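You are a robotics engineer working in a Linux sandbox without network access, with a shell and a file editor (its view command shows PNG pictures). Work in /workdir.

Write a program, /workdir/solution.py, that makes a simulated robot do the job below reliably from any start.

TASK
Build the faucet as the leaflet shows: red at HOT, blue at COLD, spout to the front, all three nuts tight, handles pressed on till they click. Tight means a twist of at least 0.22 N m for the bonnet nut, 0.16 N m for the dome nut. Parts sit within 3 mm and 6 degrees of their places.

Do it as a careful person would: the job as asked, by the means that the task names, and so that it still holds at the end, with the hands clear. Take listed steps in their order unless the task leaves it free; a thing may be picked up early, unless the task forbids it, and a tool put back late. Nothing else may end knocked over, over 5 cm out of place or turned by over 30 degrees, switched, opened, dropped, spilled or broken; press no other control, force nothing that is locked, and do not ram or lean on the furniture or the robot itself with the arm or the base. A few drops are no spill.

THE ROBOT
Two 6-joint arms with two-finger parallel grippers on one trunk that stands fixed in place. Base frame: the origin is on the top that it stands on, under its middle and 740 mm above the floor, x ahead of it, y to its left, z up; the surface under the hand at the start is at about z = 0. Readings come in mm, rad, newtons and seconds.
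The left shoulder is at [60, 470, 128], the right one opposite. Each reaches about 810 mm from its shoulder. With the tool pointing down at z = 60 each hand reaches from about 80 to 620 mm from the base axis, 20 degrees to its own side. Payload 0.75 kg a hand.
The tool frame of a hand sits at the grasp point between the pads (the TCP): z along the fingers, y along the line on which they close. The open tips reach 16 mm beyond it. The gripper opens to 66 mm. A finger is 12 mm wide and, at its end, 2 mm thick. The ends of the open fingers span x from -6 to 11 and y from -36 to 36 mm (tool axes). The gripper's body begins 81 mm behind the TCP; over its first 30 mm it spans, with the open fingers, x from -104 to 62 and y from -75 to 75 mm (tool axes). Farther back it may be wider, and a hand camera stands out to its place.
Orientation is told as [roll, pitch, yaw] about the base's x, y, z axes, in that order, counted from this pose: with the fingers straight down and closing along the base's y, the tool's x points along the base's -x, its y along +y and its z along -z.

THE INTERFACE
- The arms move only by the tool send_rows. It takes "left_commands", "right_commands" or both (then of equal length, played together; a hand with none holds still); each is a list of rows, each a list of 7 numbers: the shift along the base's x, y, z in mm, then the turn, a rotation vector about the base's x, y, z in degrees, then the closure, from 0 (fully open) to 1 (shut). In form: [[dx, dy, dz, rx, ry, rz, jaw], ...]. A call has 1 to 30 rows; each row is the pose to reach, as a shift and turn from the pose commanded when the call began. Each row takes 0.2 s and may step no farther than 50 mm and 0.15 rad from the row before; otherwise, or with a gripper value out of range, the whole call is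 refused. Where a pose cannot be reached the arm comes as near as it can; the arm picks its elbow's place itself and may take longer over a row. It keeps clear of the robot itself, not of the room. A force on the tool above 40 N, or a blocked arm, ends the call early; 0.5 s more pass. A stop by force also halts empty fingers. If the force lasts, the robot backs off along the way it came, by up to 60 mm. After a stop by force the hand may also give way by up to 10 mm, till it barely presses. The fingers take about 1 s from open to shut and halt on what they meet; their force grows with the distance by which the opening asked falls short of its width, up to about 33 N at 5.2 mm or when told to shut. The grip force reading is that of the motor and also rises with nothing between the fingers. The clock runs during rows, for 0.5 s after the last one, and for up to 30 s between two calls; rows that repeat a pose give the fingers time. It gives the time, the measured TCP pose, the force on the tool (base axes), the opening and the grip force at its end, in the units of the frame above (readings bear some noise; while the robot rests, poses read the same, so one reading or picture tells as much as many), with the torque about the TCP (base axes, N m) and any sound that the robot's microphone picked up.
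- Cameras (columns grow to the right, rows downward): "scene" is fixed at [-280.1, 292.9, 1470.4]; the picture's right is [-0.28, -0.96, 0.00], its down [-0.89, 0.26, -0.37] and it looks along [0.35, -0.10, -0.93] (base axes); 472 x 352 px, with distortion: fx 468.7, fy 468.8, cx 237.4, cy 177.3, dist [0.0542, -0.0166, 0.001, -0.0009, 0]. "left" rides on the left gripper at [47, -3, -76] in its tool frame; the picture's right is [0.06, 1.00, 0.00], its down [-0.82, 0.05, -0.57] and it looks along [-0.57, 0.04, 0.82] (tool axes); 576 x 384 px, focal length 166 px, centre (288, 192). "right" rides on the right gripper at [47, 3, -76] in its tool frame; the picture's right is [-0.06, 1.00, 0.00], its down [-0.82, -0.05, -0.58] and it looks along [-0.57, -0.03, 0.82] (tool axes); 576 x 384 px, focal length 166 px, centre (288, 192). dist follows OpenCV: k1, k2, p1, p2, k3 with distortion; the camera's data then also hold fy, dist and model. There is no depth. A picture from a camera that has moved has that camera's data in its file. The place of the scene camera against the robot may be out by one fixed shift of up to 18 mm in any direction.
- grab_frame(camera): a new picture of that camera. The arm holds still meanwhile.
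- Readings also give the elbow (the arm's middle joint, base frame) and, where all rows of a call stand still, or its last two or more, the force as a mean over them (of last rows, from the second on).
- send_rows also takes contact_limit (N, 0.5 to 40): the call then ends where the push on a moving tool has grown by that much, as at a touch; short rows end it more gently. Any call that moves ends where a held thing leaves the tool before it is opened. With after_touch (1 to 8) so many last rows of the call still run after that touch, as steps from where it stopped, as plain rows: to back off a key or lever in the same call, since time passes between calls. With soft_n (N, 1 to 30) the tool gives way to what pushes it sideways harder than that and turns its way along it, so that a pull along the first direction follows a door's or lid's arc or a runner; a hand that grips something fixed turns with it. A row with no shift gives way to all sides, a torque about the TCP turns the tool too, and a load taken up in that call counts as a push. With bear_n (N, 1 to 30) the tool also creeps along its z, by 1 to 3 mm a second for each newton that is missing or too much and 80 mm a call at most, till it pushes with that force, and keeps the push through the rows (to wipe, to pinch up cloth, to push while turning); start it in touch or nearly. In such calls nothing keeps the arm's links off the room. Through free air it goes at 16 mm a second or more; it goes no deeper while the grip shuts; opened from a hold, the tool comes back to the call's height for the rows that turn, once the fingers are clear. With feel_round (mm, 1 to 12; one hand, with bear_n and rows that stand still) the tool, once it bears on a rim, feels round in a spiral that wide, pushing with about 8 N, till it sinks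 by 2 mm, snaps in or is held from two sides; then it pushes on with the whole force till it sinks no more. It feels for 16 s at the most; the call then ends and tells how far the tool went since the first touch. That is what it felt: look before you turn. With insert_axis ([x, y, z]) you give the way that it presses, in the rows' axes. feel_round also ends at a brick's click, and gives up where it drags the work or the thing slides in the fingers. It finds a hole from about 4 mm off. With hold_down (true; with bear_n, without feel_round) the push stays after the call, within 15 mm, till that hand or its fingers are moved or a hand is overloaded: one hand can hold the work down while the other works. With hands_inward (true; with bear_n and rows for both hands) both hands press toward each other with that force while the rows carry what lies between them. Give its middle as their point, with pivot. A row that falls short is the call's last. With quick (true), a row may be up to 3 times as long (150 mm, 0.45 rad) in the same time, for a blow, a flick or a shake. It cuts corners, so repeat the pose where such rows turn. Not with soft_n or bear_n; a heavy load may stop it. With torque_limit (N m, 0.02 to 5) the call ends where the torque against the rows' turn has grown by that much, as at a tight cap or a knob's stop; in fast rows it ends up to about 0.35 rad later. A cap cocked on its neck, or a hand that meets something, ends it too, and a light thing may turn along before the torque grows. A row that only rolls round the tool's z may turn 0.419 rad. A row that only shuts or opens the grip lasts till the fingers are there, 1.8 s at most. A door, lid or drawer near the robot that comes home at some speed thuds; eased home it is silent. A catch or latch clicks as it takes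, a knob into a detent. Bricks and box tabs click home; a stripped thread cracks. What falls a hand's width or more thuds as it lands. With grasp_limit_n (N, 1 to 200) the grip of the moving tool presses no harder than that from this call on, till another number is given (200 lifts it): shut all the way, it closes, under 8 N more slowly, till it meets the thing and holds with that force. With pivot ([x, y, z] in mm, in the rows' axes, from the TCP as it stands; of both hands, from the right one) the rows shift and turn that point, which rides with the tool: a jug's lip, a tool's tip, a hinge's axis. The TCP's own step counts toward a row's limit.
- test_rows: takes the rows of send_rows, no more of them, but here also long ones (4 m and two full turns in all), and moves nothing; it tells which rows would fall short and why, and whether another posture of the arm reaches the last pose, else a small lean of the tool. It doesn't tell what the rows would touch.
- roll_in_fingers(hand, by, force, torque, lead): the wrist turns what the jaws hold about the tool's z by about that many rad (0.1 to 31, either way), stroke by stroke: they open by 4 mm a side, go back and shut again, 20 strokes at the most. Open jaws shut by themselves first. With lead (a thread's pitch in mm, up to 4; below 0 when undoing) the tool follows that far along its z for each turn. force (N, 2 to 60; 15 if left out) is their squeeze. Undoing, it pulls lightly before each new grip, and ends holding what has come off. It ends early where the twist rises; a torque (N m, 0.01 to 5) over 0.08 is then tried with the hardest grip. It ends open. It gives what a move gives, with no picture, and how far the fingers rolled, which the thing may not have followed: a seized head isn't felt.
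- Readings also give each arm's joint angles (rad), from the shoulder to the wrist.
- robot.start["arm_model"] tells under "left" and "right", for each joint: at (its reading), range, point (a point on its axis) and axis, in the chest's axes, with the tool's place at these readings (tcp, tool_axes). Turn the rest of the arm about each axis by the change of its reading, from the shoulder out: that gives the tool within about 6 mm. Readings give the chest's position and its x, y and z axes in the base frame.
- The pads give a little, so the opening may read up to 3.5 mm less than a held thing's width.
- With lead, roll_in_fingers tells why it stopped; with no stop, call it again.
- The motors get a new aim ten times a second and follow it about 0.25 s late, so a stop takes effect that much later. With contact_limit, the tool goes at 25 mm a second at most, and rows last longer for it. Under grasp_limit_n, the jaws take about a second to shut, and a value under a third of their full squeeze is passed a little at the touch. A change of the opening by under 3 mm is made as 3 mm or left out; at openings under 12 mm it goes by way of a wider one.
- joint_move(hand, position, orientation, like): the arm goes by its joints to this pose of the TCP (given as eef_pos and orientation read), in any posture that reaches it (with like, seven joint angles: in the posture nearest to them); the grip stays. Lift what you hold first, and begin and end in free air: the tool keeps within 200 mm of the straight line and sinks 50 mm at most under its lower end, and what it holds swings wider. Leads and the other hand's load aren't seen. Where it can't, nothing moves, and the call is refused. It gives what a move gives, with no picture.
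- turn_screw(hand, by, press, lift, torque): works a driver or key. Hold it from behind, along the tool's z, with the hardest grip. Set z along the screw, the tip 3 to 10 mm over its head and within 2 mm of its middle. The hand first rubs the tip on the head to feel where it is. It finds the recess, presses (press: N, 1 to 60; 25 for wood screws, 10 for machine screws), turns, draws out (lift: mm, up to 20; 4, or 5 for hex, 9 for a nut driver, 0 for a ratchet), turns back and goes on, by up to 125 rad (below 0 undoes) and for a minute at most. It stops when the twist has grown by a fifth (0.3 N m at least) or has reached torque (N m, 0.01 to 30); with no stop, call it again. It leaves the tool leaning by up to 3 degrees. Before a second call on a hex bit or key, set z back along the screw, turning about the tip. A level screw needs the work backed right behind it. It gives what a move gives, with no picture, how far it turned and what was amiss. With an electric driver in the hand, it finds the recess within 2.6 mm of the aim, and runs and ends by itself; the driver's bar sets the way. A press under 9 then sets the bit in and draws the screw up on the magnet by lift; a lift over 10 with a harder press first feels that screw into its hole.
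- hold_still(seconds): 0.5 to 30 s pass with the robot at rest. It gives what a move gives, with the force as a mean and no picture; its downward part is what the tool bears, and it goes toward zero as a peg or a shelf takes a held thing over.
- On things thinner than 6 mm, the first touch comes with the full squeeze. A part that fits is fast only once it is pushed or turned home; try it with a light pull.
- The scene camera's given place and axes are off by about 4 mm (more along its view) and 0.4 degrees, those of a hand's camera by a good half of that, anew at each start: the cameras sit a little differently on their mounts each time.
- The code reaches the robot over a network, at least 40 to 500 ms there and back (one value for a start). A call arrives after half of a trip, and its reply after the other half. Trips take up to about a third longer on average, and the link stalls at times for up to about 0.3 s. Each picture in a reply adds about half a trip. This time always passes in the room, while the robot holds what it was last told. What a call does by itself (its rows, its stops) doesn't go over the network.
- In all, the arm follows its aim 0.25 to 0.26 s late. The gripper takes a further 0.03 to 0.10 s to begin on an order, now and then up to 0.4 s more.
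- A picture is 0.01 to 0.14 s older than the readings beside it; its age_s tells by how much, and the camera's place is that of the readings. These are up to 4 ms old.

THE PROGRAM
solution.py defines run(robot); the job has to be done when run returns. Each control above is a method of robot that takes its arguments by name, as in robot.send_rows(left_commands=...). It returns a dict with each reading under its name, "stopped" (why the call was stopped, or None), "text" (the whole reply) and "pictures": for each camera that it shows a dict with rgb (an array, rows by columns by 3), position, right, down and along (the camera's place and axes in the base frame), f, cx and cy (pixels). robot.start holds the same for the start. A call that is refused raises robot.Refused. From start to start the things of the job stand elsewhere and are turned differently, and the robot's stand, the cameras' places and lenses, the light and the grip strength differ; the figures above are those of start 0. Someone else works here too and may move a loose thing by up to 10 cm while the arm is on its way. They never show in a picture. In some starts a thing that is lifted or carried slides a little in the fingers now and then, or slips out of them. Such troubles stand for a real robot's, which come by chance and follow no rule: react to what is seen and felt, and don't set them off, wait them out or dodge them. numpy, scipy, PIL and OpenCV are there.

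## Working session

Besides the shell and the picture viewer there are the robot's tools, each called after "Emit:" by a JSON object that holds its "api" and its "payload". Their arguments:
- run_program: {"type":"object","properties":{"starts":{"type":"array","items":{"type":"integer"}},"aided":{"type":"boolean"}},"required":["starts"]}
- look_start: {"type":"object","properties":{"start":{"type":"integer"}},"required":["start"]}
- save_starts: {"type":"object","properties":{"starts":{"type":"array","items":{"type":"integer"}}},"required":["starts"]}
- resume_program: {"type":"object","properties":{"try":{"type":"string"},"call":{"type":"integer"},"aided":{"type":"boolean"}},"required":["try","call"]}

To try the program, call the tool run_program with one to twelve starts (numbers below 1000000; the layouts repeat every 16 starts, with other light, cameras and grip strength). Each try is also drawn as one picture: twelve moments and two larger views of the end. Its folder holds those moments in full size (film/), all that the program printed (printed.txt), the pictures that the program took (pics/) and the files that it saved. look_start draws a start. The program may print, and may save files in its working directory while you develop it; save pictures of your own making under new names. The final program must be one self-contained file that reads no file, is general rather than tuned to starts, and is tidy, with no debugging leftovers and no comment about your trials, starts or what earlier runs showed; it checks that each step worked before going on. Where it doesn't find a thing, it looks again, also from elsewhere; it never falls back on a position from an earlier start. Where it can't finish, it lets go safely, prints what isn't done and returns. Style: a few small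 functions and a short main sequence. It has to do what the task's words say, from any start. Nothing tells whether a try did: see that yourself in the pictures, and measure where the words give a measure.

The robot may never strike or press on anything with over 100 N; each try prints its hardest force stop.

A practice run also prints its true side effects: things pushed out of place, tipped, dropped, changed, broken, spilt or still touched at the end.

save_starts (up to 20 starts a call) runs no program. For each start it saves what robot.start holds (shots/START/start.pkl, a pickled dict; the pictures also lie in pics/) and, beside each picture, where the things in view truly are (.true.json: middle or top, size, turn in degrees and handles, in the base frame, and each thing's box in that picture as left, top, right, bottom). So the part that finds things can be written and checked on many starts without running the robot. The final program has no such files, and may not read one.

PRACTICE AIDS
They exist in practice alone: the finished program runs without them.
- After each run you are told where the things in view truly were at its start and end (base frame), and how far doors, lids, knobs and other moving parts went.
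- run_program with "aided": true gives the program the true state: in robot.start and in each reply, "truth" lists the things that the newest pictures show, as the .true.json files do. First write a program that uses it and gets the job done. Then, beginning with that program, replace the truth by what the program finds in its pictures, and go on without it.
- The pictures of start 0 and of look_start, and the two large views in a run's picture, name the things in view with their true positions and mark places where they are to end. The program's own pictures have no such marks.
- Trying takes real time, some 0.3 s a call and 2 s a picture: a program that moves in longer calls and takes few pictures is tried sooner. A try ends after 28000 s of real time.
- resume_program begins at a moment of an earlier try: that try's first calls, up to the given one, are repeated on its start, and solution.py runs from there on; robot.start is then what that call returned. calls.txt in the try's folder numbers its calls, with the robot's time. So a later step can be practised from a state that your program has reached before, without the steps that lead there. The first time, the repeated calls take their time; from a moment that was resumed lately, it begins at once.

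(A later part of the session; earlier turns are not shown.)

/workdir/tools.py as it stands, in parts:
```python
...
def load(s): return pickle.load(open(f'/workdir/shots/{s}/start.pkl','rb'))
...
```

Emit:
{"api": "run_program", "payload": {"starts": [305,307,309,311,312,314,315,316,317,308,313,318]}}

```text
start 305: the program ran to its end; ended at 1504 s after 780 calls; force stops 1, the hardest at 48 N; side effects: cb cup2 was pushed out of place; picture: runs/031_start305/film.png
truly, at the start (base frame, mm): faucet base middle [352.0, 167.0, 63.0], turned -91.0 degrees; hot cartridge middle [255.0, 241.0, 24.0], turned 83.0 degrees; bell cover middle [242.0, 2.0, 14.0], turned 92.0 degrees; cold cartridge middle [444.0, 239.0, 24.0], turned -21.0 degrees; bell cover middle [140.0, 77.0, 14.0], turned 10.0 degrees; bearing ring middle [257.0, 459.0, 22.0], turned -105.0 degrees; swivel spout middle [373.0, 505.0, 57.0], turned -105.0 degrees; bonnet nut middle [148.0, -31.0, 8.0], turned -44.0 degrees; hot handle middle [483.0, -163.0, 13.0], turned -54.0 degrees; bonnet nut middle [221.0, -146.0, 8.0], turned -113.0 degrees; cold handle middle [328.0, -91.0, 13.0], turned -2.0 degrees; dome nut middle [478.0, -29.0, 11.0], turned -105.0 degrees; faucet parts board middle [353.0, 469.0, 25.0], turned -105.0 degrees; cutlery cup middle [249.0, -282.0, 50.0], turned -89.0 degrees; cutlery cup middle [389.0, -282.0, 50.0], turned -93.0 degrees; faucet leaflet middle [614.0, 125.0, 133.0], turned -90.0 degrees
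truly, at the end (base frame, mm): faucet base middle [350.0, 168.0, 63.0], turned -91.0 degrees; bell cover middle [350.0, 66.0, 74.0], turned -29.0 degrees; bell cover middle [352.0, 270.0, 74.0], turned -125.0 degrees; bearing ring middle [351.0, 168.0, 68.0], turned 72.0 degrees; swivel spout middle [259.0, 170.0, 113.0], turned -92.0 degrees; hot handle middle [351.0, 270.0, 105.0], turned -91.0 degrees; cold handle middle [349.0, 66.0, 105.0], turned -91.0 degrees; dome nut middle [350.0, 168.0, 125.0], turned 177.0 degrees; small-parts cup middle [389.0, -380.0, 50.0], turned -92.0 degrees; cutlery cup middle [254.0, -419.0, 50.0], turned -74.0 degrees; cutlery cup middle [239.0, -363.0, 50.0], turned -74.0 degrees; faucet parts board middle [352.0, 469.0, 25.0], turned -105.0 degrees; mesh lid middle [409.0, -473.0, 13.0], turned -87.0 degrees; cutlery cup middle [389.0, -282.0, 50.0], turned -93.0 degrees; slotted lid middle [409.0, -563.0, 13.0], turned -88.0 degrees; carrier frame middle [259.0, -600.0, 18.0], turned -90.0 degrees
Mishap with the bonnet nut: the move was refused: row 1 steps farther than a row can; nothing moved
The faucet is built.

start 307: the program ran to its end; ended at 1234 s after 672 calls; force stops 0; side effects: none; picture: runs/031_start307/film.png
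truly, at the start (base frame, mm): faucet base middle [367.0, 163.0, 63.0], turned -92.0 degrees; hot cartridge middle [129.0, 269.0, 24.0], turned -40.0 degrees; bell cover middle [112.0, 180.0, 14.0], turned -173.0 degrees; cold cartridge middle [491.0, 315.0, 24.0], turned 25.0 degrees; bell cover middle [233.0, 123.0, 14.0], turned -102.0 degrees; bearing ring middle [220.0, 398.0, 22.0], turned -87.0 degrees; swivel spout middle [315.0, 478.0, 57.0], turned -87.0 degrees; bonnet nut middle [166.0, -25.0, 8.0], turned -116.0 degrees; hot handle middle [423.0, -172.0, 13.0], turned 147.0 degrees; bonnet nut middle [250.0, -73.0, 8.0], turned -26.0 degrees; cold handle middle [340.0, -73.0, 13.0], turned -40.0 degrees; dome nut middle [482.0, -73.0, 11.0], turned -102.0 degrees; small-parts cup middle [389.0, -380.0, 50.0], turned -92.0 degrees; mesh lid middle [409.0, -473.0, 13.0], turned -87.0 degrees; slotted lid middle [409.0, -563.0, 13.0], turned -88.0 degrees; cutlery cup middle [249.0, -380.0, 50.0], turned -88.0 degrees
truly, at the end (base frame, mm): faucet base middle [361.0, 165.0, 63.0], turned -92.0 degrees; bell cover middle [365.0, 265.0, 74.0], turned 80.0 degrees; bell cover middle [357.0, 63.0, 74.0], turned 150.0 degrees; bearing ring middle [362.0, 164.0, 68.0], turned -89.0 degrees; swivel spout middle [270.0, 168.0, 113.0], turned -92.0 degrees; hot handle middle [365.0, 267.0, 105.0], turned 89.0 degrees; cold handle middle [357.0, 63.0, 105.0], turned -92.0 degrees; dome nut middle [361.0, 165.0, 125.0], turned 160.0 degrees; small-parts cup middle [389.0, -380.0, 50.0], turned -92.0 degrees; cutlery cup middle [249.0, -380.0, 50.0], turned -88.0 degrees; faucet parts board middle [308.0, 438.0, 25.0], turned -87.0 degrees; mesh lid middle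 [409.0, -473.0, 13.0], turned -87.0 degrees; cutlery cup middle [389.0, -282.0, 50.0], turned -93.0 degrees; cutlery cup middle [249.0, -282.0, 50.0], turned -89.0 degrees; slotted lid middle [409.0, -563.0, 13.0], turned -88.0 degrees; carrier frame middle [259.0, -600.0, 18.0], turned -90.0 degrees
The faucet is built.

start 309: the program ran to its end; ended at 1576 s after 834 calls; force stops 0; side effects: none; picture: runs/031_start309/film.png
truly, at the start (base frame, mm): faucet base middle [356.0, 152.0, 63.0], turned -91.0 degrees; hot cartridge middle [184.0, 266.0, 24.0], turned 94.0 degrees; bell cover middle [173.0, 156.0, 14.0], turned 169.0 degrees; cold cartridge middle [244.0, 155.0, 24.0], turned 130.0 degrees; bell cover middle [244.0, 30.0, 14.0], turned 87.0 degrees; bearing ring middle [261.0, 405.0, 22.0], turned -80.0 degrees; swivel spout middle [346.0, 495.0, 57.0], turned -80.0 degrees; bonnet nut middle [159.0, -28.0, 8.0], turned 38.0 degrees; hot handle middle [444.0, -181.0, 13.0], turned -80.0 degrees; bonnet nut middle [257.0, -77.0, 8.0], turned -70.0 degrees; cold handle middle [338.0, -92.0, 13.0], turned -37.0 degrees; dome nut middle [539.0, -80.0, 11.0], turned -83.0 degrees; small-parts cup middle [389.0, -380.0, 50.0], turned -92.0 degrees; mesh lid middle [409.0, -473.0, 13.0], turned -87.0 degrees; slotted lid middle [409.0, -563.0, 13.0], turned -88.0 degrees; cutlery cup middle [249.0, -380.0, 50.0], turned -88.0 degrees
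truly, at the end (base frame, mm): faucet base middle [353.0, 153.0, 63.0], turned -91.0 degrees; bell cover middle [354.0, 254.0, 74.0], turned -88.0 degrees; bell cover middle [352.0, 51.0, 74.0], turned -8.0 degrees; bearing ring middle [354.0, 152.0, 68.0], turned 51.0 degrees; swivel spout middle [269.0, 187.0, 113.0], turned -112.0 degrees; hot handle middle [355.0, 254.0, 105.0], turned -90.0 degrees; cold handle middle [352.0, 51.0, 105.0], turned -90.0 degrees; dome nut middle [353.0, 153.0, 125.0], turned 68.0 degrees; small-parts cup middle [389.0, -380.0, 50.0], turned -92.0 degrees; cutlery cup middle [249.0, -380.0, 50.0], turned -88.0 degrees; faucet parts board middle [343.0, 454.0, 25.0], turned -80.0 degrees; mesh lid middle [409.0, -473.0, 13.0], turned -87.0 degrees; cutlery cup middle [389.0, -282.0, 50.0], turned -93.0 degrees; cutlery cup middle [249.0, -282.0, 50.0], turned -89.0 degrees; slotted lid middle [409.0, -563.0, 13.0], turned -88.0 degrees; carrier frame middle [259.0, -600.0, 18.0], turned -90.0 degrees
Mishap with the bell cover: stopped in row 10 (left hand): the held thing left the tool; the commanded pose is now the measured one
Mishap with the spout: it does not go on
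Stopped: it is not on its place. Not done: turning the spout to the front.

start 311: the program ran to its end; ended at 1306 s after 675 calls; force stops 0; side effects: none; picture: runs/031_start311/film.png
truly, at the start (base frame, mm): faucet base middle [340.0, 119.0, 63.0], turned 96.0 degrees; hot cartridge middle [343.0, 510.0, 24.0], turned 21.0 degrees; bell cover middle [463.0, 8.0, 14.0], turned -2.0 degrees; cold cartridge middle [420.0, 353.0, 36.0], turned -153.0 degrees; bell cover middle [220.0, 45.0, 14.0], turned -107.0 degrees; bearing ring middle [226.0, 366.0, 22.0], turned -91.0 degrees; swivel spout middle [327.0, 439.0, 57.0], turned -91.0 degrees; bonnet nut middle [151.0, -8.0, 8.0], turned -99.0 degrees; hot handle middle [349.0, -213.0, 13.0], turned -104.0 degrees; bonnet nut middle [160.0, -86.0, 8.0], turned 32.0 degrees; cold handle middle [433.0, -144.0, 13.0], turned 0.0 degrees; dome nut middle [514.0, -186.0, 11.0], turned -94.0 degrees; small-parts cup middle [389.0, -430.0, 50.0], turned -92.0 degrees; mesh lid middle [409.0, -523.0, 13.0], turned -87.0 degrees; cutlery cup middle [389.0, -332.0, 50.0], turned -93.0 degrees; cutlery cup middle [249.0, -430.0, 50.0], turned -88.0 degrees
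truly, at the end (base frame, mm): faucet base middle [334.0, 120.0, 63.0], turned 96.0 degrees; bell cover middle [323.0, 222.0, 74.0], turned -84.0 degrees; bell cover middle [346.0, 19.0, 74.0], turned 141.0 degrees; bearing ring middle [333.0, 120.0, 68.0], turned -127.0 degrees; swivel spout middle [425.0, 130.0, 113.0], turned 96.0 degrees; hot handle middle [346.0, 19.0, 105.0], turned 6.0 degrees; cold handle middle [323.0, 222.0, 105.0], turned 96.0 degrees; dome nut middle [334.0, 120.0, 125.0], turned -2.0 degrees; small-parts cup middle [389.0, -430.0, 50.0], turned -92.0 degrees; cutlery cup middle [249.0, -430.0, 50.0], turned -88.0 degrees; cutlery cup middle [389.0, -332.0, 50.0], turned -93.0 degrees; cutlery cup middle [249.0, -332.0, 50.0], turned -89.0 degrees; faucet parts board middle [317.0, 399.0, 25.0], turned -91.0 degrees; mesh lid middle [409.0, -523.0, 13.0], turned -87.0 degrees; slotted lid middle [409.0, -613.0, 13.0], turned -88.0 degrees; carrier frame middle [259.0, -650.0, 18.0], turned -90.0 degrees
The faucet is built.

start 312: the program ran to its end; ended at 1351 s after 707 calls; force stops 0; side effects: none; picture: runs/031_start312/film.png
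truly, at the start (base frame, mm): faucet base middle [373.0, 169.0, 63.0], turned -91.0 degrees; hot cartridge middle [472.0, 110.0, 24.0], turned -72.0 degrees; bell cover middle [219.0, 49.0, 14.0], turned 135.0 degrees; cold cartridge middle [476.0, 222.0, 24.0], turned 76.0 degrees; bell cover middle [635.0, -152.0, 14.0], turned -39.0 degrees; bearing ring middle [239.0, 439.0, 22.0], turned -96.0 degrees; swivel spout middle [345.0, 504.0, 57.0], turned -96.0 degrees; bonnet nut middle [295.0, -39.0, 8.0], turned -116.0 degrees; hot handle middle [330.0, -170.0, 13.0], turned -96.0 degrees; bonnet nut middle [171.0, -144.0, 8.0], turned -84.0 degrees; cold handle middle [381.0, -69.0, 13.0], turned -39.0 degrees; dome nut middle [471.0, -94.0, 11.0], turned -81.0 degrees; small-parts cup middle [389.0, -380.0, 50.0], turned -92.0 degrees; mesh lid middle [409.0, -473.0, 13.0], turned -87.0 degrees; slotted lid middle [409.0, -563.0, 13.0], turned -88.0 degrees; cutlery cup middle [249.0, -380.0, 50.0], turned -88.0 degrees
truly, at the end (base frame, mm): faucet base middle [370.0, 170.0, 63.0], turned -91.0 degrees; bell cover middle [372.0, 273.0, 74.0], turned -136.0 degrees; bell cover middle [368.0, 68.0, 74.0], turned -40.0 degrees; bearing ring middle [371.0, 170.0, 68.0], turned 66.0 degrees; swivel spout middle [278.0, 171.0, 113.0], turned -91.0 degrees; hot handle middle [372.0, 272.0, 105.0], turned 179.0 degrees; cold handle middle [368.0, 69.0, 105.0], turned 89.0 degrees; dome nut middle [370.0, 170.0, 125.0], turned 97.0 degrees; small-parts cup middle [389.0, -380.0, 50.0], turned -92.0 degrees; cutlery cup middle [249.0, -380.0, 50.0], turned -88.0 degrees; faucet parts board middle [331.0, 465.0, 25.0], turned -96.0 degrees; mesh lid middle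 [409.0, -473.0, 13.0], turned -87.0 degrees; cutlery cup middle [389.0, -282.0, 50.0], turned -93.0 degrees; cutlery cup middle [249.0, -282.0, 50.0], turned -89.0 degrees; slotted lid middle [409.0, -563.0, 13.0], turned -88.0 degrees; carrier frame middle [259.0, -600.0, 18.0], turned -90.0 degrees
The faucet is built.

start 314: the program ran to its end; ended at 1465 s after 702 calls; force stops 0; side effects: none; picture: runs/031_start314/film.png
truly, at the start (base frame, mm): faucet base middle [219.0, 152.0, 63.0], turned 175.0 degrees; hot cartridge middle [419.0, 295.0, 24.0], turned -171.0 degrees; bell cover middle [283.0, -84.0, 14.0], turned -75.0 degrees; cold cartridge middle [499.0, 59.0, 24.0], turned -115.0 degrees; bell cover middle [582.0, -118.0, 14.0], turned -102.0 degrees; bearing ring middle [266.0, 423.0, 22.0], turned -86.0 degrees; swivel spout middle [360.0, 504.0, 57.0], turned -86.0 degrees; bonnet nut middle [194.0, -73.0, 8.0], turned 103.0 degrees; hot handle middle [300.0, -187.0, 13.0], turned -93.0 degrees; bonnet nut middle [128.0, -70.0, 8.0], turned -82.0 degrees; cold handle middle [385.0, -64.0, 13.0], turned -30.0 degrees; dome nut middle [465.0, -107.0, 11.0], turned -92.0 degrees; small-parts cup middle [389.0, -380.0, 50.0], turned -92.0 degrees; mesh lid middle [409.0, -473.0, 13.0], turned -87.0 degrees; slotted lid middle [409.0, -563.0, 13.0], turned -88.0 degrees; cutlery cup middle [249.0, -380.0, 50.0], turned -88.0 degrees
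truly, at the end (base frame, mm): faucet base middle [218.0, 155.0, 63.0], turned 174.0 degrees; bell cover middle [319.0, 146.0, 74.0], turned 159.0 degrees; bell cover middle [117.0, 166.0, 74.0], turned 44.0 degrees; bearing ring middle [218.0, 155.0, 68.0], turned -47.0 degrees; swivel spout middle [228.0, 246.0, 113.0], turned 174.0 degrees; hot handle middle [319.0, 145.0, 105.0], turned 85.0 degrees; cold handle middle [117.0, 166.0, 105.0], turned 84.0 degrees; dome nut middle [218.0, 155.0, 125.0], turned 62.0 degrees; small-parts cup middle [389.0, -380.0, 50.0], turned -92.0 degrees; cutlery cup middle [249.0, -380.0, 50.0], turned -88.0 degrees; faucet parts board middle [353.0, 464.0, 25.0], turned -86.0 degrees; mesh lid middle [409.0, -473.0, 13.0], turned -87.0 degrees; cutlery cup middle [389.0, -282.0, 50.0], turned -93.0 degrees; cutlery cup middle [249.0, -282.0, 50.0], turned -89.0 degrees; slotted lid middle [409.0, -563.0, 13.0], turned -88.0 degrees; carrier frame middle [259.0, -600.0, 18.0], turned -90.0 degrees
The faucet is built.

start 315: the program ran to its end; ended at 1609 s after 719 calls; force stops 0; side effects: none; picture: runs/031_start315/film.png
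truly, at the start (base frame, mm): faucet base middle [382.0, 212.0, 63.0], turned -91.0 degrees; hot cartridge middle [470.0, 190.0, 24.0], turned -101.0 degrees; bell cover middle [254.0, 55.0, 14.0], turned 88.0 degrees; cold cartridge middle [216.0, 297.0, 24.0], turned -44.0 degrees; bell cover middle [145.0, 239.0, 14.0], turned 90.0 degrees; bearing ring middle [243.0, 449.0, 22.0], turned -98.0 degrees; swivel spout middle [352.0, 510.0, 57.0], turned -98.0 degrees; bonnet nut middle [138.0, 42.0, 8.0], turned -115.0 degrees; hot handle middle [351.0, -130.0, 13.0], turned -79.0 degrees; bonnet nut middle [185.0, -90.0, 8.0], turned -77.0 degrees; cold handle middle [393.0, -21.0, 13.0], turned -26.0 degrees; dome nut middle [477.0, -101.0, 11.0], turned -82.0 degrees; slotted lid middle [409.0, -513.0, 13.0], turned -88.0 degrees; mesh lid middle [409.0, -423.0, 13.0], turned -87.0 degrees; small-parts cup middle [389.0, -330.0, 50.0], turned -92.0 degrees; carrier frame middle [259.0, -550.0, 18.0], turned -90.0 degrees
truly, at the end (base frame, mm): faucet base middle [382.0, 212.0, 63.0], turned -91.0 degrees; bell cover middle [378.0, 111.0, 74.0], turned -4.0 degrees; bell cover middle [384.0, 314.0, 74.0], turned 88.0 degrees; bearing ring middle [382.0, 212.0, 68.0], turned -98.0 degrees; swivel spout middle [290.0, 213.0, 113.0], turned -91.0 degrees; hot handle middle [384.0, 314.0, 105.0], turned -92.0 degrees; cold handle middle [379.0, 110.0, 105.0], turned 89.0 degrees; dome nut middle [382.0, 212.0, 125.0], turned 80.0 degrees; small-parts cup middle [389.0, -330.0, 50.0], turned -92.0 degrees; faucet parts board middle [337.0, 472.0, 25.0], turned -98.0 degrees; mesh lid middle [409.0, -423.0, 13.0], turned -87.0 degrees; cutlery cup middle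 [249.0, -330.0, 50.0], turned -88.0 degrees; slotted lid middle [409.0, -513.0, 13.0], turned -88.0 degrees; cutlery cup middle [389.0, -232.0, 50.0], turned -93.0 degrees; carrier frame middle [259.0, -550.0, 18.0], turned -90.0 degrees; cutlery cup middle [249.0, -232.0, 50.0], turned -89.0 degrees
Mishap with the hot handle: it is no longer where it was
The faucet is built.

start 316: the program ran to its end; ended at 1319 s after 693 calls; force stops 0; side effects: none; picture: runs/031_start316/film.png
truly, at the start (base frame, mm): faucet base middle [355.0, 169.0, 63.0], turned -91.0 degrees; hot cartridge middle [263.0, 300.0, 24.0], turned 140.0 degrees; bell cover middle [479.0, 3.0, 14.0], turned -60.0 degrees; cold cartridge middle [205.0, 190.0, 24.0], turned 106.0 degrees; bell cover middle [184.0, 61.0, 14.0], turned -105.0 degrees; bearing ring middle [234.0, 408.0, 22.0], turned -97.0 degrees; swivel spout middle [341.0, 470.0, 57.0], turned -97.0 degrees; bonnet nut middle [174.0, -103.0, 8.0], turned 0.0 degrees; hot handle middle [375.0, -192.0, 13.0], turned -74.0 degrees; bonnet nut middle [295.0, -152.0, 8.0], turned -116.0 degrees; cold handle middle [318.0, -56.0, 13.0], turned 138.0 degrees; dome nut middle [525.0, -111.0, 11.0], turned -91.0 degrees; small-parts cup middle [389.0, -380.0, 50.0], turned -92.0 degrees; mesh lid middle [409.0, -473.0, 13.0], turned -87.0 degrees; slotted lid middle [409.0, -563.0, 13.0], turned -88.0 degrees; cutlery cup middle [249.0, -380.0, 50.0], turned -88.0 degrees
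truly, at the end (base frame, mm): faucet base middle [349.0, 170.0, 63.0], turned -92.0 degrees; bell cover middle [345.0, 70.0, 74.0], turned 28.0 degrees; bell cover middle [351.0, 272.0, 74.0], turned 28.0 degrees; bearing ring middle [349.0, 170.0, 68.0], turned -133.0 degrees; swivel spout middle [257.0, 173.0, 113.0], turned -91.0 degrees; hot handle middle [352.0, 272.0, 105.0], turned 88.0 degrees; cold handle middle [345.0, 69.0, 105.0], turned -91.0 degrees; dome nut middle [349.0, 170.0, 125.0], turned 67.0 degrees; small-parts cup middle [389.0, -380.0, 50.0], turned -92.0 degrees; cutlery cup middle [249.0, -380.0, 50.0], turned -88.0 degrees; faucet parts board middle [326.0, 432.0, 25.0], turned -97.0 degrees; mesh lid middle [409.0, -473.0, 13.0], turned -87.0 degrees; cutlery cup middle [389.0, -282.0, 50.0], turned -93.0 degrees; cutlery cup middle [249.0, -282.0, 50.0], turned -89.0 degrees; slotted lid middle [409.0, -563.0, 13.0], turned -88.0 degrees; carrier frame middle [259.0, -600.0, 18.0], turned -90.0 degrees
The faucet is built.

start 317: the program ran to its end; ended at 1361 s after 706 calls; force stops 0; side effects: none; picture: runs/031_start317/film.png
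truly, at the start (base frame, mm): faucet base middle [367.0, 176.0, 63.0], turned -91.0 degrees; hot cartridge middle [266.0, 157.0, 24.0], turned -101.0 degrees; bell cover middle [121.0, 3.0, 14.0], turned -2.0 degrees; cold cartridge middle [185.0, 165.0, 24.0], turned 99.0 degrees; bell cover middle [479.0, -5.0, 14.0], turned 93.0 degrees; bearing ring middle [246.0, 406.0, 22.0], turned -93.0 degrees; swivel spout middle [349.0, 476.0, 57.0], turned -93.0 degrees; bonnet nut middle [191.0, -5.0, 8.0], turned -84.0 degrees; hot handle middle [376.0, -173.0, 13.0], turned -66.0 degrees; bonnet nut middle [85.0, -102.0, 8.0], turned -97.0 degrees; cold handle middle [338.0, -70.0, 13.0], turned -41.0 degrees; dome nut middle [473.0, -148.0, 11.0], turned -102.0 degrees; small-parts cup middle [389.0, -380.0, 50.0], turned -92.0 degrees; mesh lid middle [409.0, -473.0, 13.0], turned -87.0 degrees; slotted lid middle [409.0, -563.0, 13.0], turned -88.0 degrees; cutlery cup middle [249.0, -380.0, 50.0], turned -88.0 degrees
truly, at the end (base frame, mm): faucet base middle [358.0, 178.0, 63.0], turned -92.0 degrees; bell cover middle [361.0, 281.0, 74.0], turned -82.0 degrees; bell cover middle [354.0, 77.0, 74.0], turned -13.0 degrees; bearing ring middle [359.0, 178.0, 68.0], turned 61.0 degrees; swivel spout middle [267.0, 182.0, 113.0], turned -92.0 degrees; hot handle middle [362.0, 280.0, 105.0], turned -91.0 degrees; cold handle middle [355.0, 77.0, 105.0], turned -92.0 degrees; dome nut middle [358.0, 178.0, 125.0], turned 24.0 degrees; small-parts cup middle [389.0, -380.0, 50.0], turned -92.0 degrees; cutlery cup middle [249.0, -380.0, 50.0], turned -88.0 degrees; faucet parts board middle [338.0, 437.0, 25.0], turned -93.0 degrees; cutlery cup middle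 [389.0, -282.0, 50.0], turned -93.0 degrees; mesh lid middle [409.0, -473.0, 13.0], turned -87.0 degrees; cutlery cup middle [249.0, -282.0, 50.0], turned -89.0 degrees; slotted lid middle [409.0, -563.0, 13.0], turned -88.0 degrees; carrier frame middle [259.0, -600.0, 18.0], turned -90.0 degrees
The faucet is built.

start 308: the program ran to its end; ended at 1377 s after 688 calls; force stops 0; side effects: none; picture: runs/031_start308/film.png
truly, at the start (base frame, mm): faucet base middle [330.0, 147.0, 63.0], turned -96.0 degrees; hot cartridge middle [170.0, 150.0, 24.0], turned -38.0 degrees; bell cover middle [457.0, 190.0, 14.0], turned -5.0 degrees; cold cartridge middle [338.0, 313.0, 9.0], turned -109.0 degrees; bell cover middle [190.0, 13.0, 14.0], turned -44.0 degrees; bearing ring middle [273.0, 372.0, 22.0], turned -75.0 degrees; swivel spout middle [350.0, 470.0, 57.0], turned -75.0 degrees; bonnet nut middle [319.0, -42.0, 8.0], turned -94.0 degrees; hot handle middle [294.0, -157.0, 13.0], turned -76.0 degrees; bonnet nut middle [196.0, -77.0, 8.0], turned -60.0 degrees; cold handle middle [455.0, -56.0, 13.0], turned -111.0 degrees; dome nut middle [488.0, -141.0, 11.0], turned -117.0 degrees; small-parts cup middle [389.0, -380.0, 50.0], turned -92.0 degrees; mesh lid middle [409.0, -473.0, 13.0], turned -87.0 degrees; slotted lid middle [409.0, -563.0, 13.0], turned -88.0 degrees; cutlery cup middle [249.0, -380.0, 50.0], turned -88.0 degrees
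truly, at the end (base frame, mm): faucet base middle [324.0, 149.0, 63.0], turned -97.0 degrees; bell cover middle [337.0, 249.0, 74.0], turned -41.0 degrees; bell cover middle [311.0, 48.0, 74.0], turned 39.0 degrees; bearing ring middle [325.0, 149.0, 68.0], turned -128.0 degrees; swivel spout middle [233.0, 161.0, 113.0], turned -98.0 degrees; hot handle middle [337.0, 250.0, 105.0], turned -97.0 degrees; cold handle middle [311.0, 49.0, 105.0], turned -97.0 degrees; dome nut middle [324.0, 149.0, 125.0], turned 171.0 degrees; small-parts cup middle [389.0, -380.0, 50.0], turned -92.0 degrees; cutlery cup middle [249.0, -380.0, 50.0], turned -88.0 degrees; faucet parts board middle [351.0, 429.0, 25.0], turned -75.0 degrees; mesh lid middle [409.0, -473.0, 13.0], turned -87.0 degrees; cutlery cup middle [389.0, -282.0, 50.0], turned -93.0 degrees; cutlery cup middle [249.0, -282.0, 50.0], turned -89.0 degrees; slotted lid middle [409.0, -563.0, 13.0], turned -88.0 degrees; carrier frame middle [259.0, -600.0, 18.0], turned -90.0 degrees
The faucet is built.

start 313: the program ran to its end; ended at 1308 s after 692 calls; force stops 0; side effects: none; picture: runs/031_start313/film.png
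truly, at the start (base frame, mm): faucet base middle [396.0, 156.0, 63.0], turned -90.0 degrees; hot cartridge middle [170.0, 259.0, 24.0], turned -16.0 degrees; bell cover middle [248.0, 126.0, 14.0], turned 74.0 degrees; cold cartridge middle [306.0, 300.0, 9.0], turned -53.0 degrees; bell cover middle [138.0, 87.0, 14.0], turned 77.0 degrees; bearing ring middle [247.0, 386.0, 22.0], turned -88.0 degrees; swivel spout middle [344.0, 464.0, 57.0], turned -88.0 degrees; bonnet nut middle [285.0, 39.0, 8.0], turned -173.0 degrees; hot handle middle [418.0, -160.0, 13.0], turned -84.0 degrees; bonnet nut middle [224.0, -112.0, 8.0], turned 22.0 degrees; cold handle middle [335.0, -90.0, 13.0], turned -12.0 degrees; dome nut middle [588.0, -73.0, 11.0], turned -105.0 degrees; small-parts cup middle [389.0, -380.0, 50.0], turned -92.0 degrees; mesh lid middle [409.0, -473.0, 13.0], turned -87.0 degrees; slotted lid middle [409.0, -563.0, 13.0], turned -88.0 degrees; cutlery cup middle [249.0, -380.0, 50.0], turned -88.0 degrees
truly, at the end (base frame, mm): faucet base middle [394.0, 156.0, 63.0], turned -90.0 degrees; bell cover middle [395.0, 259.0, 74.0], turned 179.0 degrees; bell cover middle [394.0, 55.0, 74.0], turned 151.0 degrees; bearing ring middle [395.0, 157.0, 68.0], turned 47.0 degrees; swivel spout middle [303.0, 157.0, 113.0], turned -91.0 degrees; hot handle middle [395.0, 258.0, 105.0], turned -89.0 degrees; cold handle middle [394.0, 55.0, 105.0], turned 1.0 degrees; dome nut middle [394.0, 156.0, 125.0], turned -139.0 degrees; small-parts cup middle [389.0, -380.0, 50.0], turned -92.0 degrees; cutlery cup middle [249.0, -380.0, 50.0], turned -88.0 degrees; faucet parts board middle [336.0, 424.0, 25.0], turned -88.0 degrees; mesh lid middle [409.0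, -473.0, 13.0], turned -87.0 degrees; cutlery cup middle [389.0, -282.0, 50.0], turned -93.0 degrees; cutlery cup middle [249.0, -282.0, 50.0], turned -89.0 degrees; slotted lid middle [409.0, -563.0, 13.0], turned -88.0 degrees; carrier frame middle [259.0, -600.0, 18.0], turned -90.0 degrees
The faucet is built.

start 318: the program ran to its end; ended at 1837 s after 742 calls; force stops 0; side effects: none; picture: runs/031_start318/film.png
truly, at the start (base frame, mm): faucet base middle [274.0, 179.0, 63.0], turned 97.0 degrees; hot cartridge middle [403.0, 135.0, 24.0], turned 82.0 degrees; bell cover middle [503.0, -188.0, 14.0], turned 121.0 degrees; cold cartridge middle [491.0, 420.0, 16.0], turned -82.0 degrees; bell cover middle [406.0, 53.0, 14.0], turned -23.0 degrees; bearing ring middle [236.0, 405.0, 22.0], turned -86.0 degrees; swivel spout middle [330.0, 486.0, 57.0], turned -86.0 degrees; bonnet nut middle [233.0, -94.0, 8.0], turned -68.0 degrees; hot handle middle [360.0, -178.0, 13.0], turned -74.0 degrees; bonnet nut middle [220.0, -206.0, 8.0], turned 40.0 degrees; cold handle middle [362.0, -61.0, 13.0], turned -9.0 degrees; dome nut middle [501.0, -77.0, 11.0], turned -88.0 degrees; small-parts cup middle [389.0, -380.0, 50.0], turned -92.0 degrees; mesh lid middle [409.0, -473.0, 13.0], turned -87.0 degrees; slotted lid middle [409.0, -563.0, 13.0], turned -88.0 degrees; cutlery cup middle [249.0, -380.0, 50.0], turned -88.0 degrees
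truly, at the end (base frame, mm): faucet base middle [266.0, 181.0, 63.0], turned 97.0 degrees; bell cover middle [254.0, 282.0, 74.0], turned -36.0 degrees; bell cover middle [277.0, 80.0, 74.0], turned -137.0 degrees; bearing ring middle [265.0, 181.0, 68.0], turned -125.0 degrees; swivel spout middle [357.0, 191.0, 113.0], turned 96.0 degrees; hot handle middle [278.0, 80.0, 105.0], turned 6.0 degrees; cold handle middle [255.0, 283.0, 105.0], turned -84.0 degrees; dome nut middle [266.0, 181.0, 125.0], turned -107.0 degrees; small-parts cup middle [389.0, -380.0, 50.0], turned -92.0 degrees; cutlery cup middle [249.0, -380.0, 50.0], turned -88.0 degrees; faucet parts board middle [322.0, 445.0, 25.0], turned -86.0 degrees; mesh lid middle [409.0, -473.0, 13.0], turned -87.0 degrees; cutlery cup middle [389.0, -282.0, 50.0], turned -93.0 degrees; cutlery cup middle [249.0, -282.0, 50.0], turned -89.0 degrees; slotted lid middle [409.0, -563.0, 13.0], turned -88.0 degrees; carrier frame middle [259.0, -600.0, 18.0], turned -90.0 degrees
The faucet is built.
```

```bash
cd /workdir; ls runs/031_start305 runs/031_start305/film; ls runs/031_start305/pics | head -70 | tr '\n' ' '; ls runs/031_start305/pics | wc -l; cat runs/031_start305/printed.txt; grep -v "s send_rows$\|s grab_frame$" runs/031_start305/calls.txt | head -20; cat runs/031_start305/pics/$(ls runs/031_start305/pics | sed -n 101p)
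```

```text
runs/031_start305:
calls.txt
film
film.png
pics
printed.txt
solution.py

runs/031_start305/film:
00_0s.png
01_44s.png
02_110s.png
03_177s.png
04_248s.png
05_357s.png
06_491s.png
07_691s.png
08_896s.png
09_1101s.png
10_1294s.png
11_1504s.png
000_left.json 000_left.png 000_right.json 000_right.png 000_scene.json 000_scene.png 004_left.json 004_left.png 006_left.json 006_left.png 008_left.json 008_left.png 011_left.json 011_left.png 014_left.json 014_left.png 016_left.json 016_left.png 020_left.json 020_left.png 023_left.json 023_left.png 025_left.json 025_left.png 028_left.json 028_left.png 032_right.json 032_right.png 034_right.json 034_right.png 037_right.json 037_right.png 039_right.json 039_right.png 042_right.json 042_right.png 044_right.json 044_right.png 047_right.json 047_right.png 049_right.json 049_right.png 055_left.json 055_left.png 057_left.json 057_left.png 063_left.json 063_left.png 066_left.json 066_left.png 069_left.json 069_left.png 075_left.json 075_left.png 077_left.json 077_left.png 085_left.json 085_left.png 091_left.json 091_left.png 094_left.json 094_left.png 096_left.json 096_left.png 101_left.json 101_left.png 106_left.json 106_left.png 110_left.json 110_left.png 332
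Mishap with the bonnet nut: the move was refused: row 1 steps farther than a row can; nothing moved
The faucet is built.
{"position": [156.8, -113.7, 111.5], "right": [0.5135, 0.858, 0.0151], "down": [0.5546, -0.3452, 0.7572], "along": [0.6549, -0.3804, -0.653], "f": 165.8, "cx": 288.0, "cy": 192.0, "age_s": 0.029}
```

View /workdir/runs/031_start305/film.png

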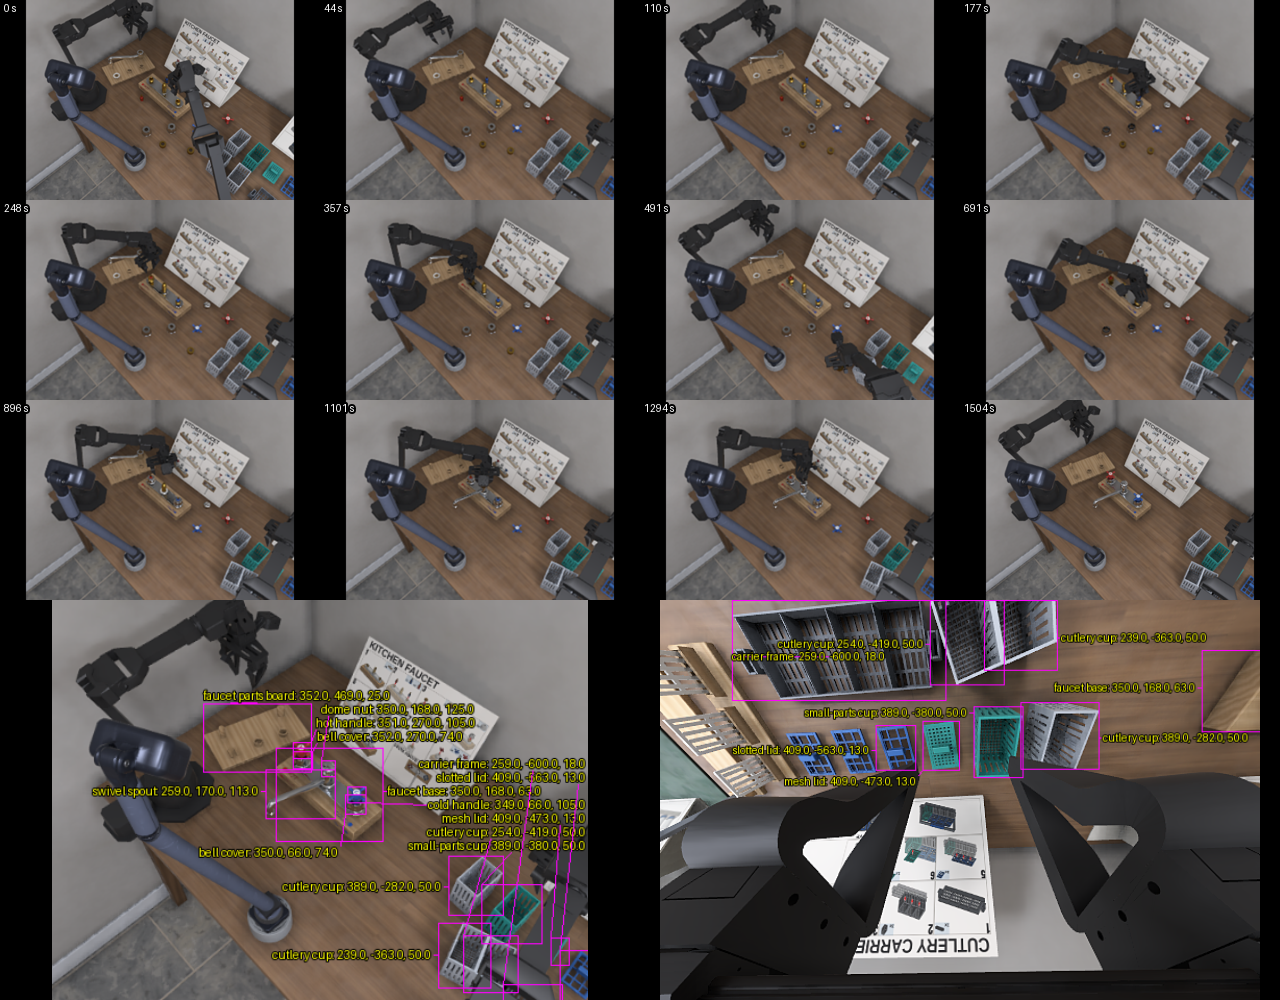

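```bash
cd /workdir && python3 - <<'E'
import json,glob,os
calls={int(l.split()[0]):l.split() for l in open('runs/031_start305/calls.txt') if l[0].isdigit()}
for n,c in calls.items():
    t=float(c[1])
    if 470<t<620:
        f=glob.glob(f'runs/031_start305/pics/{n:03d}_*.json')
        j=json.load(open(f[0])) if f else None
        print(n,t,c[3:],os.path.basename(f[0]) if f else '',j['position'] if j else '',j['along'] if j else '')
E
head -5 runs/031_start305/calls.txt
```

```text
242 471.0 ['send_rows']   
243 472.1 ['send_rows']   
244 473.1 ['send_rows']   
245 474.5 ['send_rows']   
246 476.2 ['send_rows']   
247 476.3 ['grab_frame']   
248 483.3 ['send_rows'] 248_right.json [161.7, -113.3, 119.5] [0.6551, -0.3884, -0.6482]
249 487.1 ['send_rows']   
250 491.2 ['send_rows'] 250_right.json [319.3, 7.2, 209.7] [0.3906, 0.666, -0.6355]
251 495.3 ['send_rows']   
252 499.2 ['send_rows']   
253 503.1 ['send_rows']   
254 506.7 ['send_rows'] 254_right.json [316.1, 7.4, 172.2] [0.3934, 0.6601, -0.6399]
255 506.9 ['grab_frame']   
256 510.9 ['send_rows']   
257 511.0 ['grab_frame']   
258 512.6 ['send_rows']   
259 514.0 ['send_rows']   
260 514.5 ['grab_frame']   
261 525.5 ['send_rows']   
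262 525.7 ['grab_frame'] 262_right.json [315.7, 6.1, 156.0] [0.3951, 0.6664, -0.6323]
263 527.4 ['send_rows']   
264 528.4 ['send_rows'] 264_right.json [317.2, 7.1, 202.3] [0.3899, 0.6568, -0.6454]
265 529.6 ['send_rows']   
266 531.3 ['send_rows']   
267 532.7 ['send_rows']   
268 534.0 ['send_rows']   
269 535.0 ['send_rows']   
270 536.9 ['send_rows']   
271 538.8 ['send_rows'] 271_right.json [300.5, -28.5, 165.4] [0.1365, 0.2388, -0.9614]
272 543.9 ['send_rows']   
273 549.5 ['send_rows']   
274 549.7 ['grab_frame']   
275 551.3 ['send_rows']   
276 551.4 ['grab_frame']   
277 552.8 ['send_rows']   
278 554.3 ['send_rows'] 278_right.json [287.6, -47.3, 165.4] [0.1493, 0.2505, -0.9565]
279 555.8 ['send_rows']   
280 557.6 ['send_rows']   
281 557.8 ['grab_frame']   
282 563.1 ['send_rows']   
283 563.2 ['grab_frame']   
284 564.9 ['send_rows'] 284_right.json [153.2, -299.5, 107.3] [0.2064, 0.3061, -0.9294]
285 566.0 ['send_rows']   
286 567.8 ['send_rows']   
287 568.0 ['grab_frame']   
288 569.5 ['send_rows']   
289 570.6 ['send_rows']   
290 571.7 ['send_rows']   
291 571.8 ['grab_frame']   
292 573.5 ['send_rows']   
293 574.8 ['send_rows'] 293_right.json [164.0, -271.7, 89.2] [0.3247, 0.5347, -0.7802]
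294 576.1 ['send_rows']   
295 577.3 ['send_rows'] 295_right.json [160.0, -281.8, 115.5] [0.33, 0.5387, -0.7752]
296 578.8 ['send_rows']   
297 581.5 ['send_rows']   
298 584.1 ['send_rows']   
299 586.8 ['send_rows']   
300 587.0 ['grab_frame'] 300_right.json [134.7, -329.7, 84.1] [0.3438, 0.5994, -0.7228]
301 590.5 ['send_rows']   
302 590.6 ['grab_frame']   
303 592.1 ['send_rows'] 303_right.json [167.5, -123.3, 126.8] [0.3369, 0.5466, -0.7666]
304 593.2 ['send_rows']   
305 595.1 ['send_rows']   
306 596.1 ['send_rows']   
307 596.3 ['grab_frame']   
308 598.3 ['send_rows']   
309 599.6 ['send_rows']   
310 600.9 ['send_rows']   
311 602.1 ['send_rows']   
312 603.6 ['send_rows']   
313 605.0 ['send_rows']   
314 605.2 ['grab_frame']   
315 606.8 ['send_rows'] 315_left.json [186.7, -125.9, 147.3] [0.1292, 0.5736, -0.8089]
316 609.3 ['send_rows']   
317 611.2 ['send_rows'] 317_left.json [191.1, -124.4, 120.4] [0.1254, 0.574, -0.8092]
318 613.4 ['send_rows']   
319 613.5 ['grab_frame']   
320 617.1 ['send_rows']   
321 618.2 ['send_rows']   
322 618.4 ['grab_frame']   
1 4.2 s send_rows
2 5.9 s send_rows
3 6.0 s grab_frame
4 8.2 s send_rows
5 8.3 s grab_frame
```

```bash
cd /workdir && cat > /tmp/pl.py <<'E'
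import json,glob,os,sys
run,a,b=sys.argv[1],float(sys.argv[2]),float(sys.argv[3])
calls=[l.split() for l in open(f'runs/{run}/calls.txt') if l[0].isdigit()]
g=[c for c in calls if c[3]=='grab_frame']
P=sorted(f for f in glob.glob(f'runs/{run}/pics/*.json') if not os.path.basename(f).startswith('000'))
print(len(g),len(P))
for c,f in zip(g,P):
    if a<float(c[1])<b:
        j=json.load(open(f)); print(c[0],c[1],os.path.basename(f),j['position'],j['along'])
E
python3 /tmp/pl.py 031_start305 440 640
```

```text
163 163
226 442.7 262_right.json [315.7, 6.1, 156.0] [0.3951, 0.6664, -0.6323]
228 446.5 264_right.json [317.2, 7.1, 202.3] [0.3899, 0.6568, -0.6454]
235 457.6 271_right.json [300.5, -28.5, 165.4] [0.1365, 0.2388, -0.9614]
241 466.7 278_right.json [287.6, -47.3, 165.4] [0.1493, 0.2505, -0.9565]
247 476.3 284_right.json [153.2, -299.5, 107.3] [0.2064, 0.3061, -0.9294]
255 506.9 293_right.json [164.0, -271.7, 89.2] [0.3247, 0.5347, -0.7802]
257 511.0 295_right.json [160.0, -281.8, 115.5] [0.33, 0.5387, -0.7752]
260 514.5 300_right.json [134.7, -329.7, 84.1] [0.3438, 0.5994, -0.7228]
262 525.7 303_right.json [167.5, -123.3, 126.8] [0.3369, 0.5466, -0.7666]
274 549.7 315_left.json [186.7, -125.9, 147.3] [0.1292, 0.5736, -0.8089]
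276 551.4 317_left.json [191.1, -124.4, 120.4] [0.1254, 0.574, -0.8092]
281 557.8 323_left.json [191.2, -123.7, 126.8] [0.1353, 0.5849, -0.7998]
283 563.2 325_left.json [346.5, 22.7, 221.7] [0.1322, 0.5805, -0.8035]
287 568.0 329_left.json [341.3, 19.0, 187.1] [0.1434, 0.5739, -0.8062]
291 571.8 333_left.json [341.4, 19.4, 186.3] [0.1418, 0.5769, -0.8044]
300 587.0 343_left.json [340.2, 16.9, 177.3] [0.1516, 0.5645, -0.8114]
302 590.6 345_left.json [342.0, 18.9, 220.6] [0.1445, 0.5716, -0.8077]
307 596.3 350_left.json [341.2, 20.2, 185.7] [0.143, 0.5741, -0.8062]
314 605.2 357_left.json [341.3, 20.9, 168.0] [0.1447, 0.5739, -0.8061]
319 613.5 362_left.json [285.8, -3.6, 232.2] [0.3949, 0.4413, -0.8058]
322 618.4 366_left.json [371.8, 22.4, 205.7] [-0.2078, 0.5533, -0.8066]
```

```bash
cd /workdir && python3 /tmp/pl.py 031_start305 380 445; cat > /tmp/sh.py <<'E'
import sys,cv2,glob,numpy as np
run,out=sys.argv[1:3]; ims=[]
for n in sys.argv[3:]:
    f=glob.glob(f'/workdir/runs/{run}/pics/{n}_*.png')[0]; im=cv2.resize(cv2.imread(f),(480,320)); cv2.putText(im,n,(5,25),0,.9,(0,255,255),2); ims.append(im)
while len(ims)%3: ims.append(ims[0]*0)
cv2.imwrite(f'/workdir/v/{out}.png',np.vstack([np.hstack(ims[i:i+3]) for i in range(0,len(ims),3)]))
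E
python3 /tmp/sh.py 031_start305 a 248 250 254 262 264 271 278 284 293 295 300 303
```

```text
163 163
200 404.4 234_left.json [258.4, 265.8, 232.5] [0.5739, 0.048, -0.8175]
203 412.3 237_right.json [147.9, -109.3, 138.7] [0.6539, -0.381, -0.6536]
205 414.0 239_right.json [156.8, -113.7, 111.5] [0.6549, -0.3804, -0.653]
213 423.6 248_right.json [161.7, -113.3, 119.5] [0.6551, -0.3884, -0.6482]
215 429.4 250_right.json [319.3, 7.2, 209.7] [0.3906, 0.666, -0.6355]
219 433.9 254_right.json [316.1, 7.4, 172.2] [0.3934, 0.6601, -0.6399]
226 442.7 262_right.json [315.7, 6.1, 156.0] [0.3951, 0.6664, -0.6323]
```

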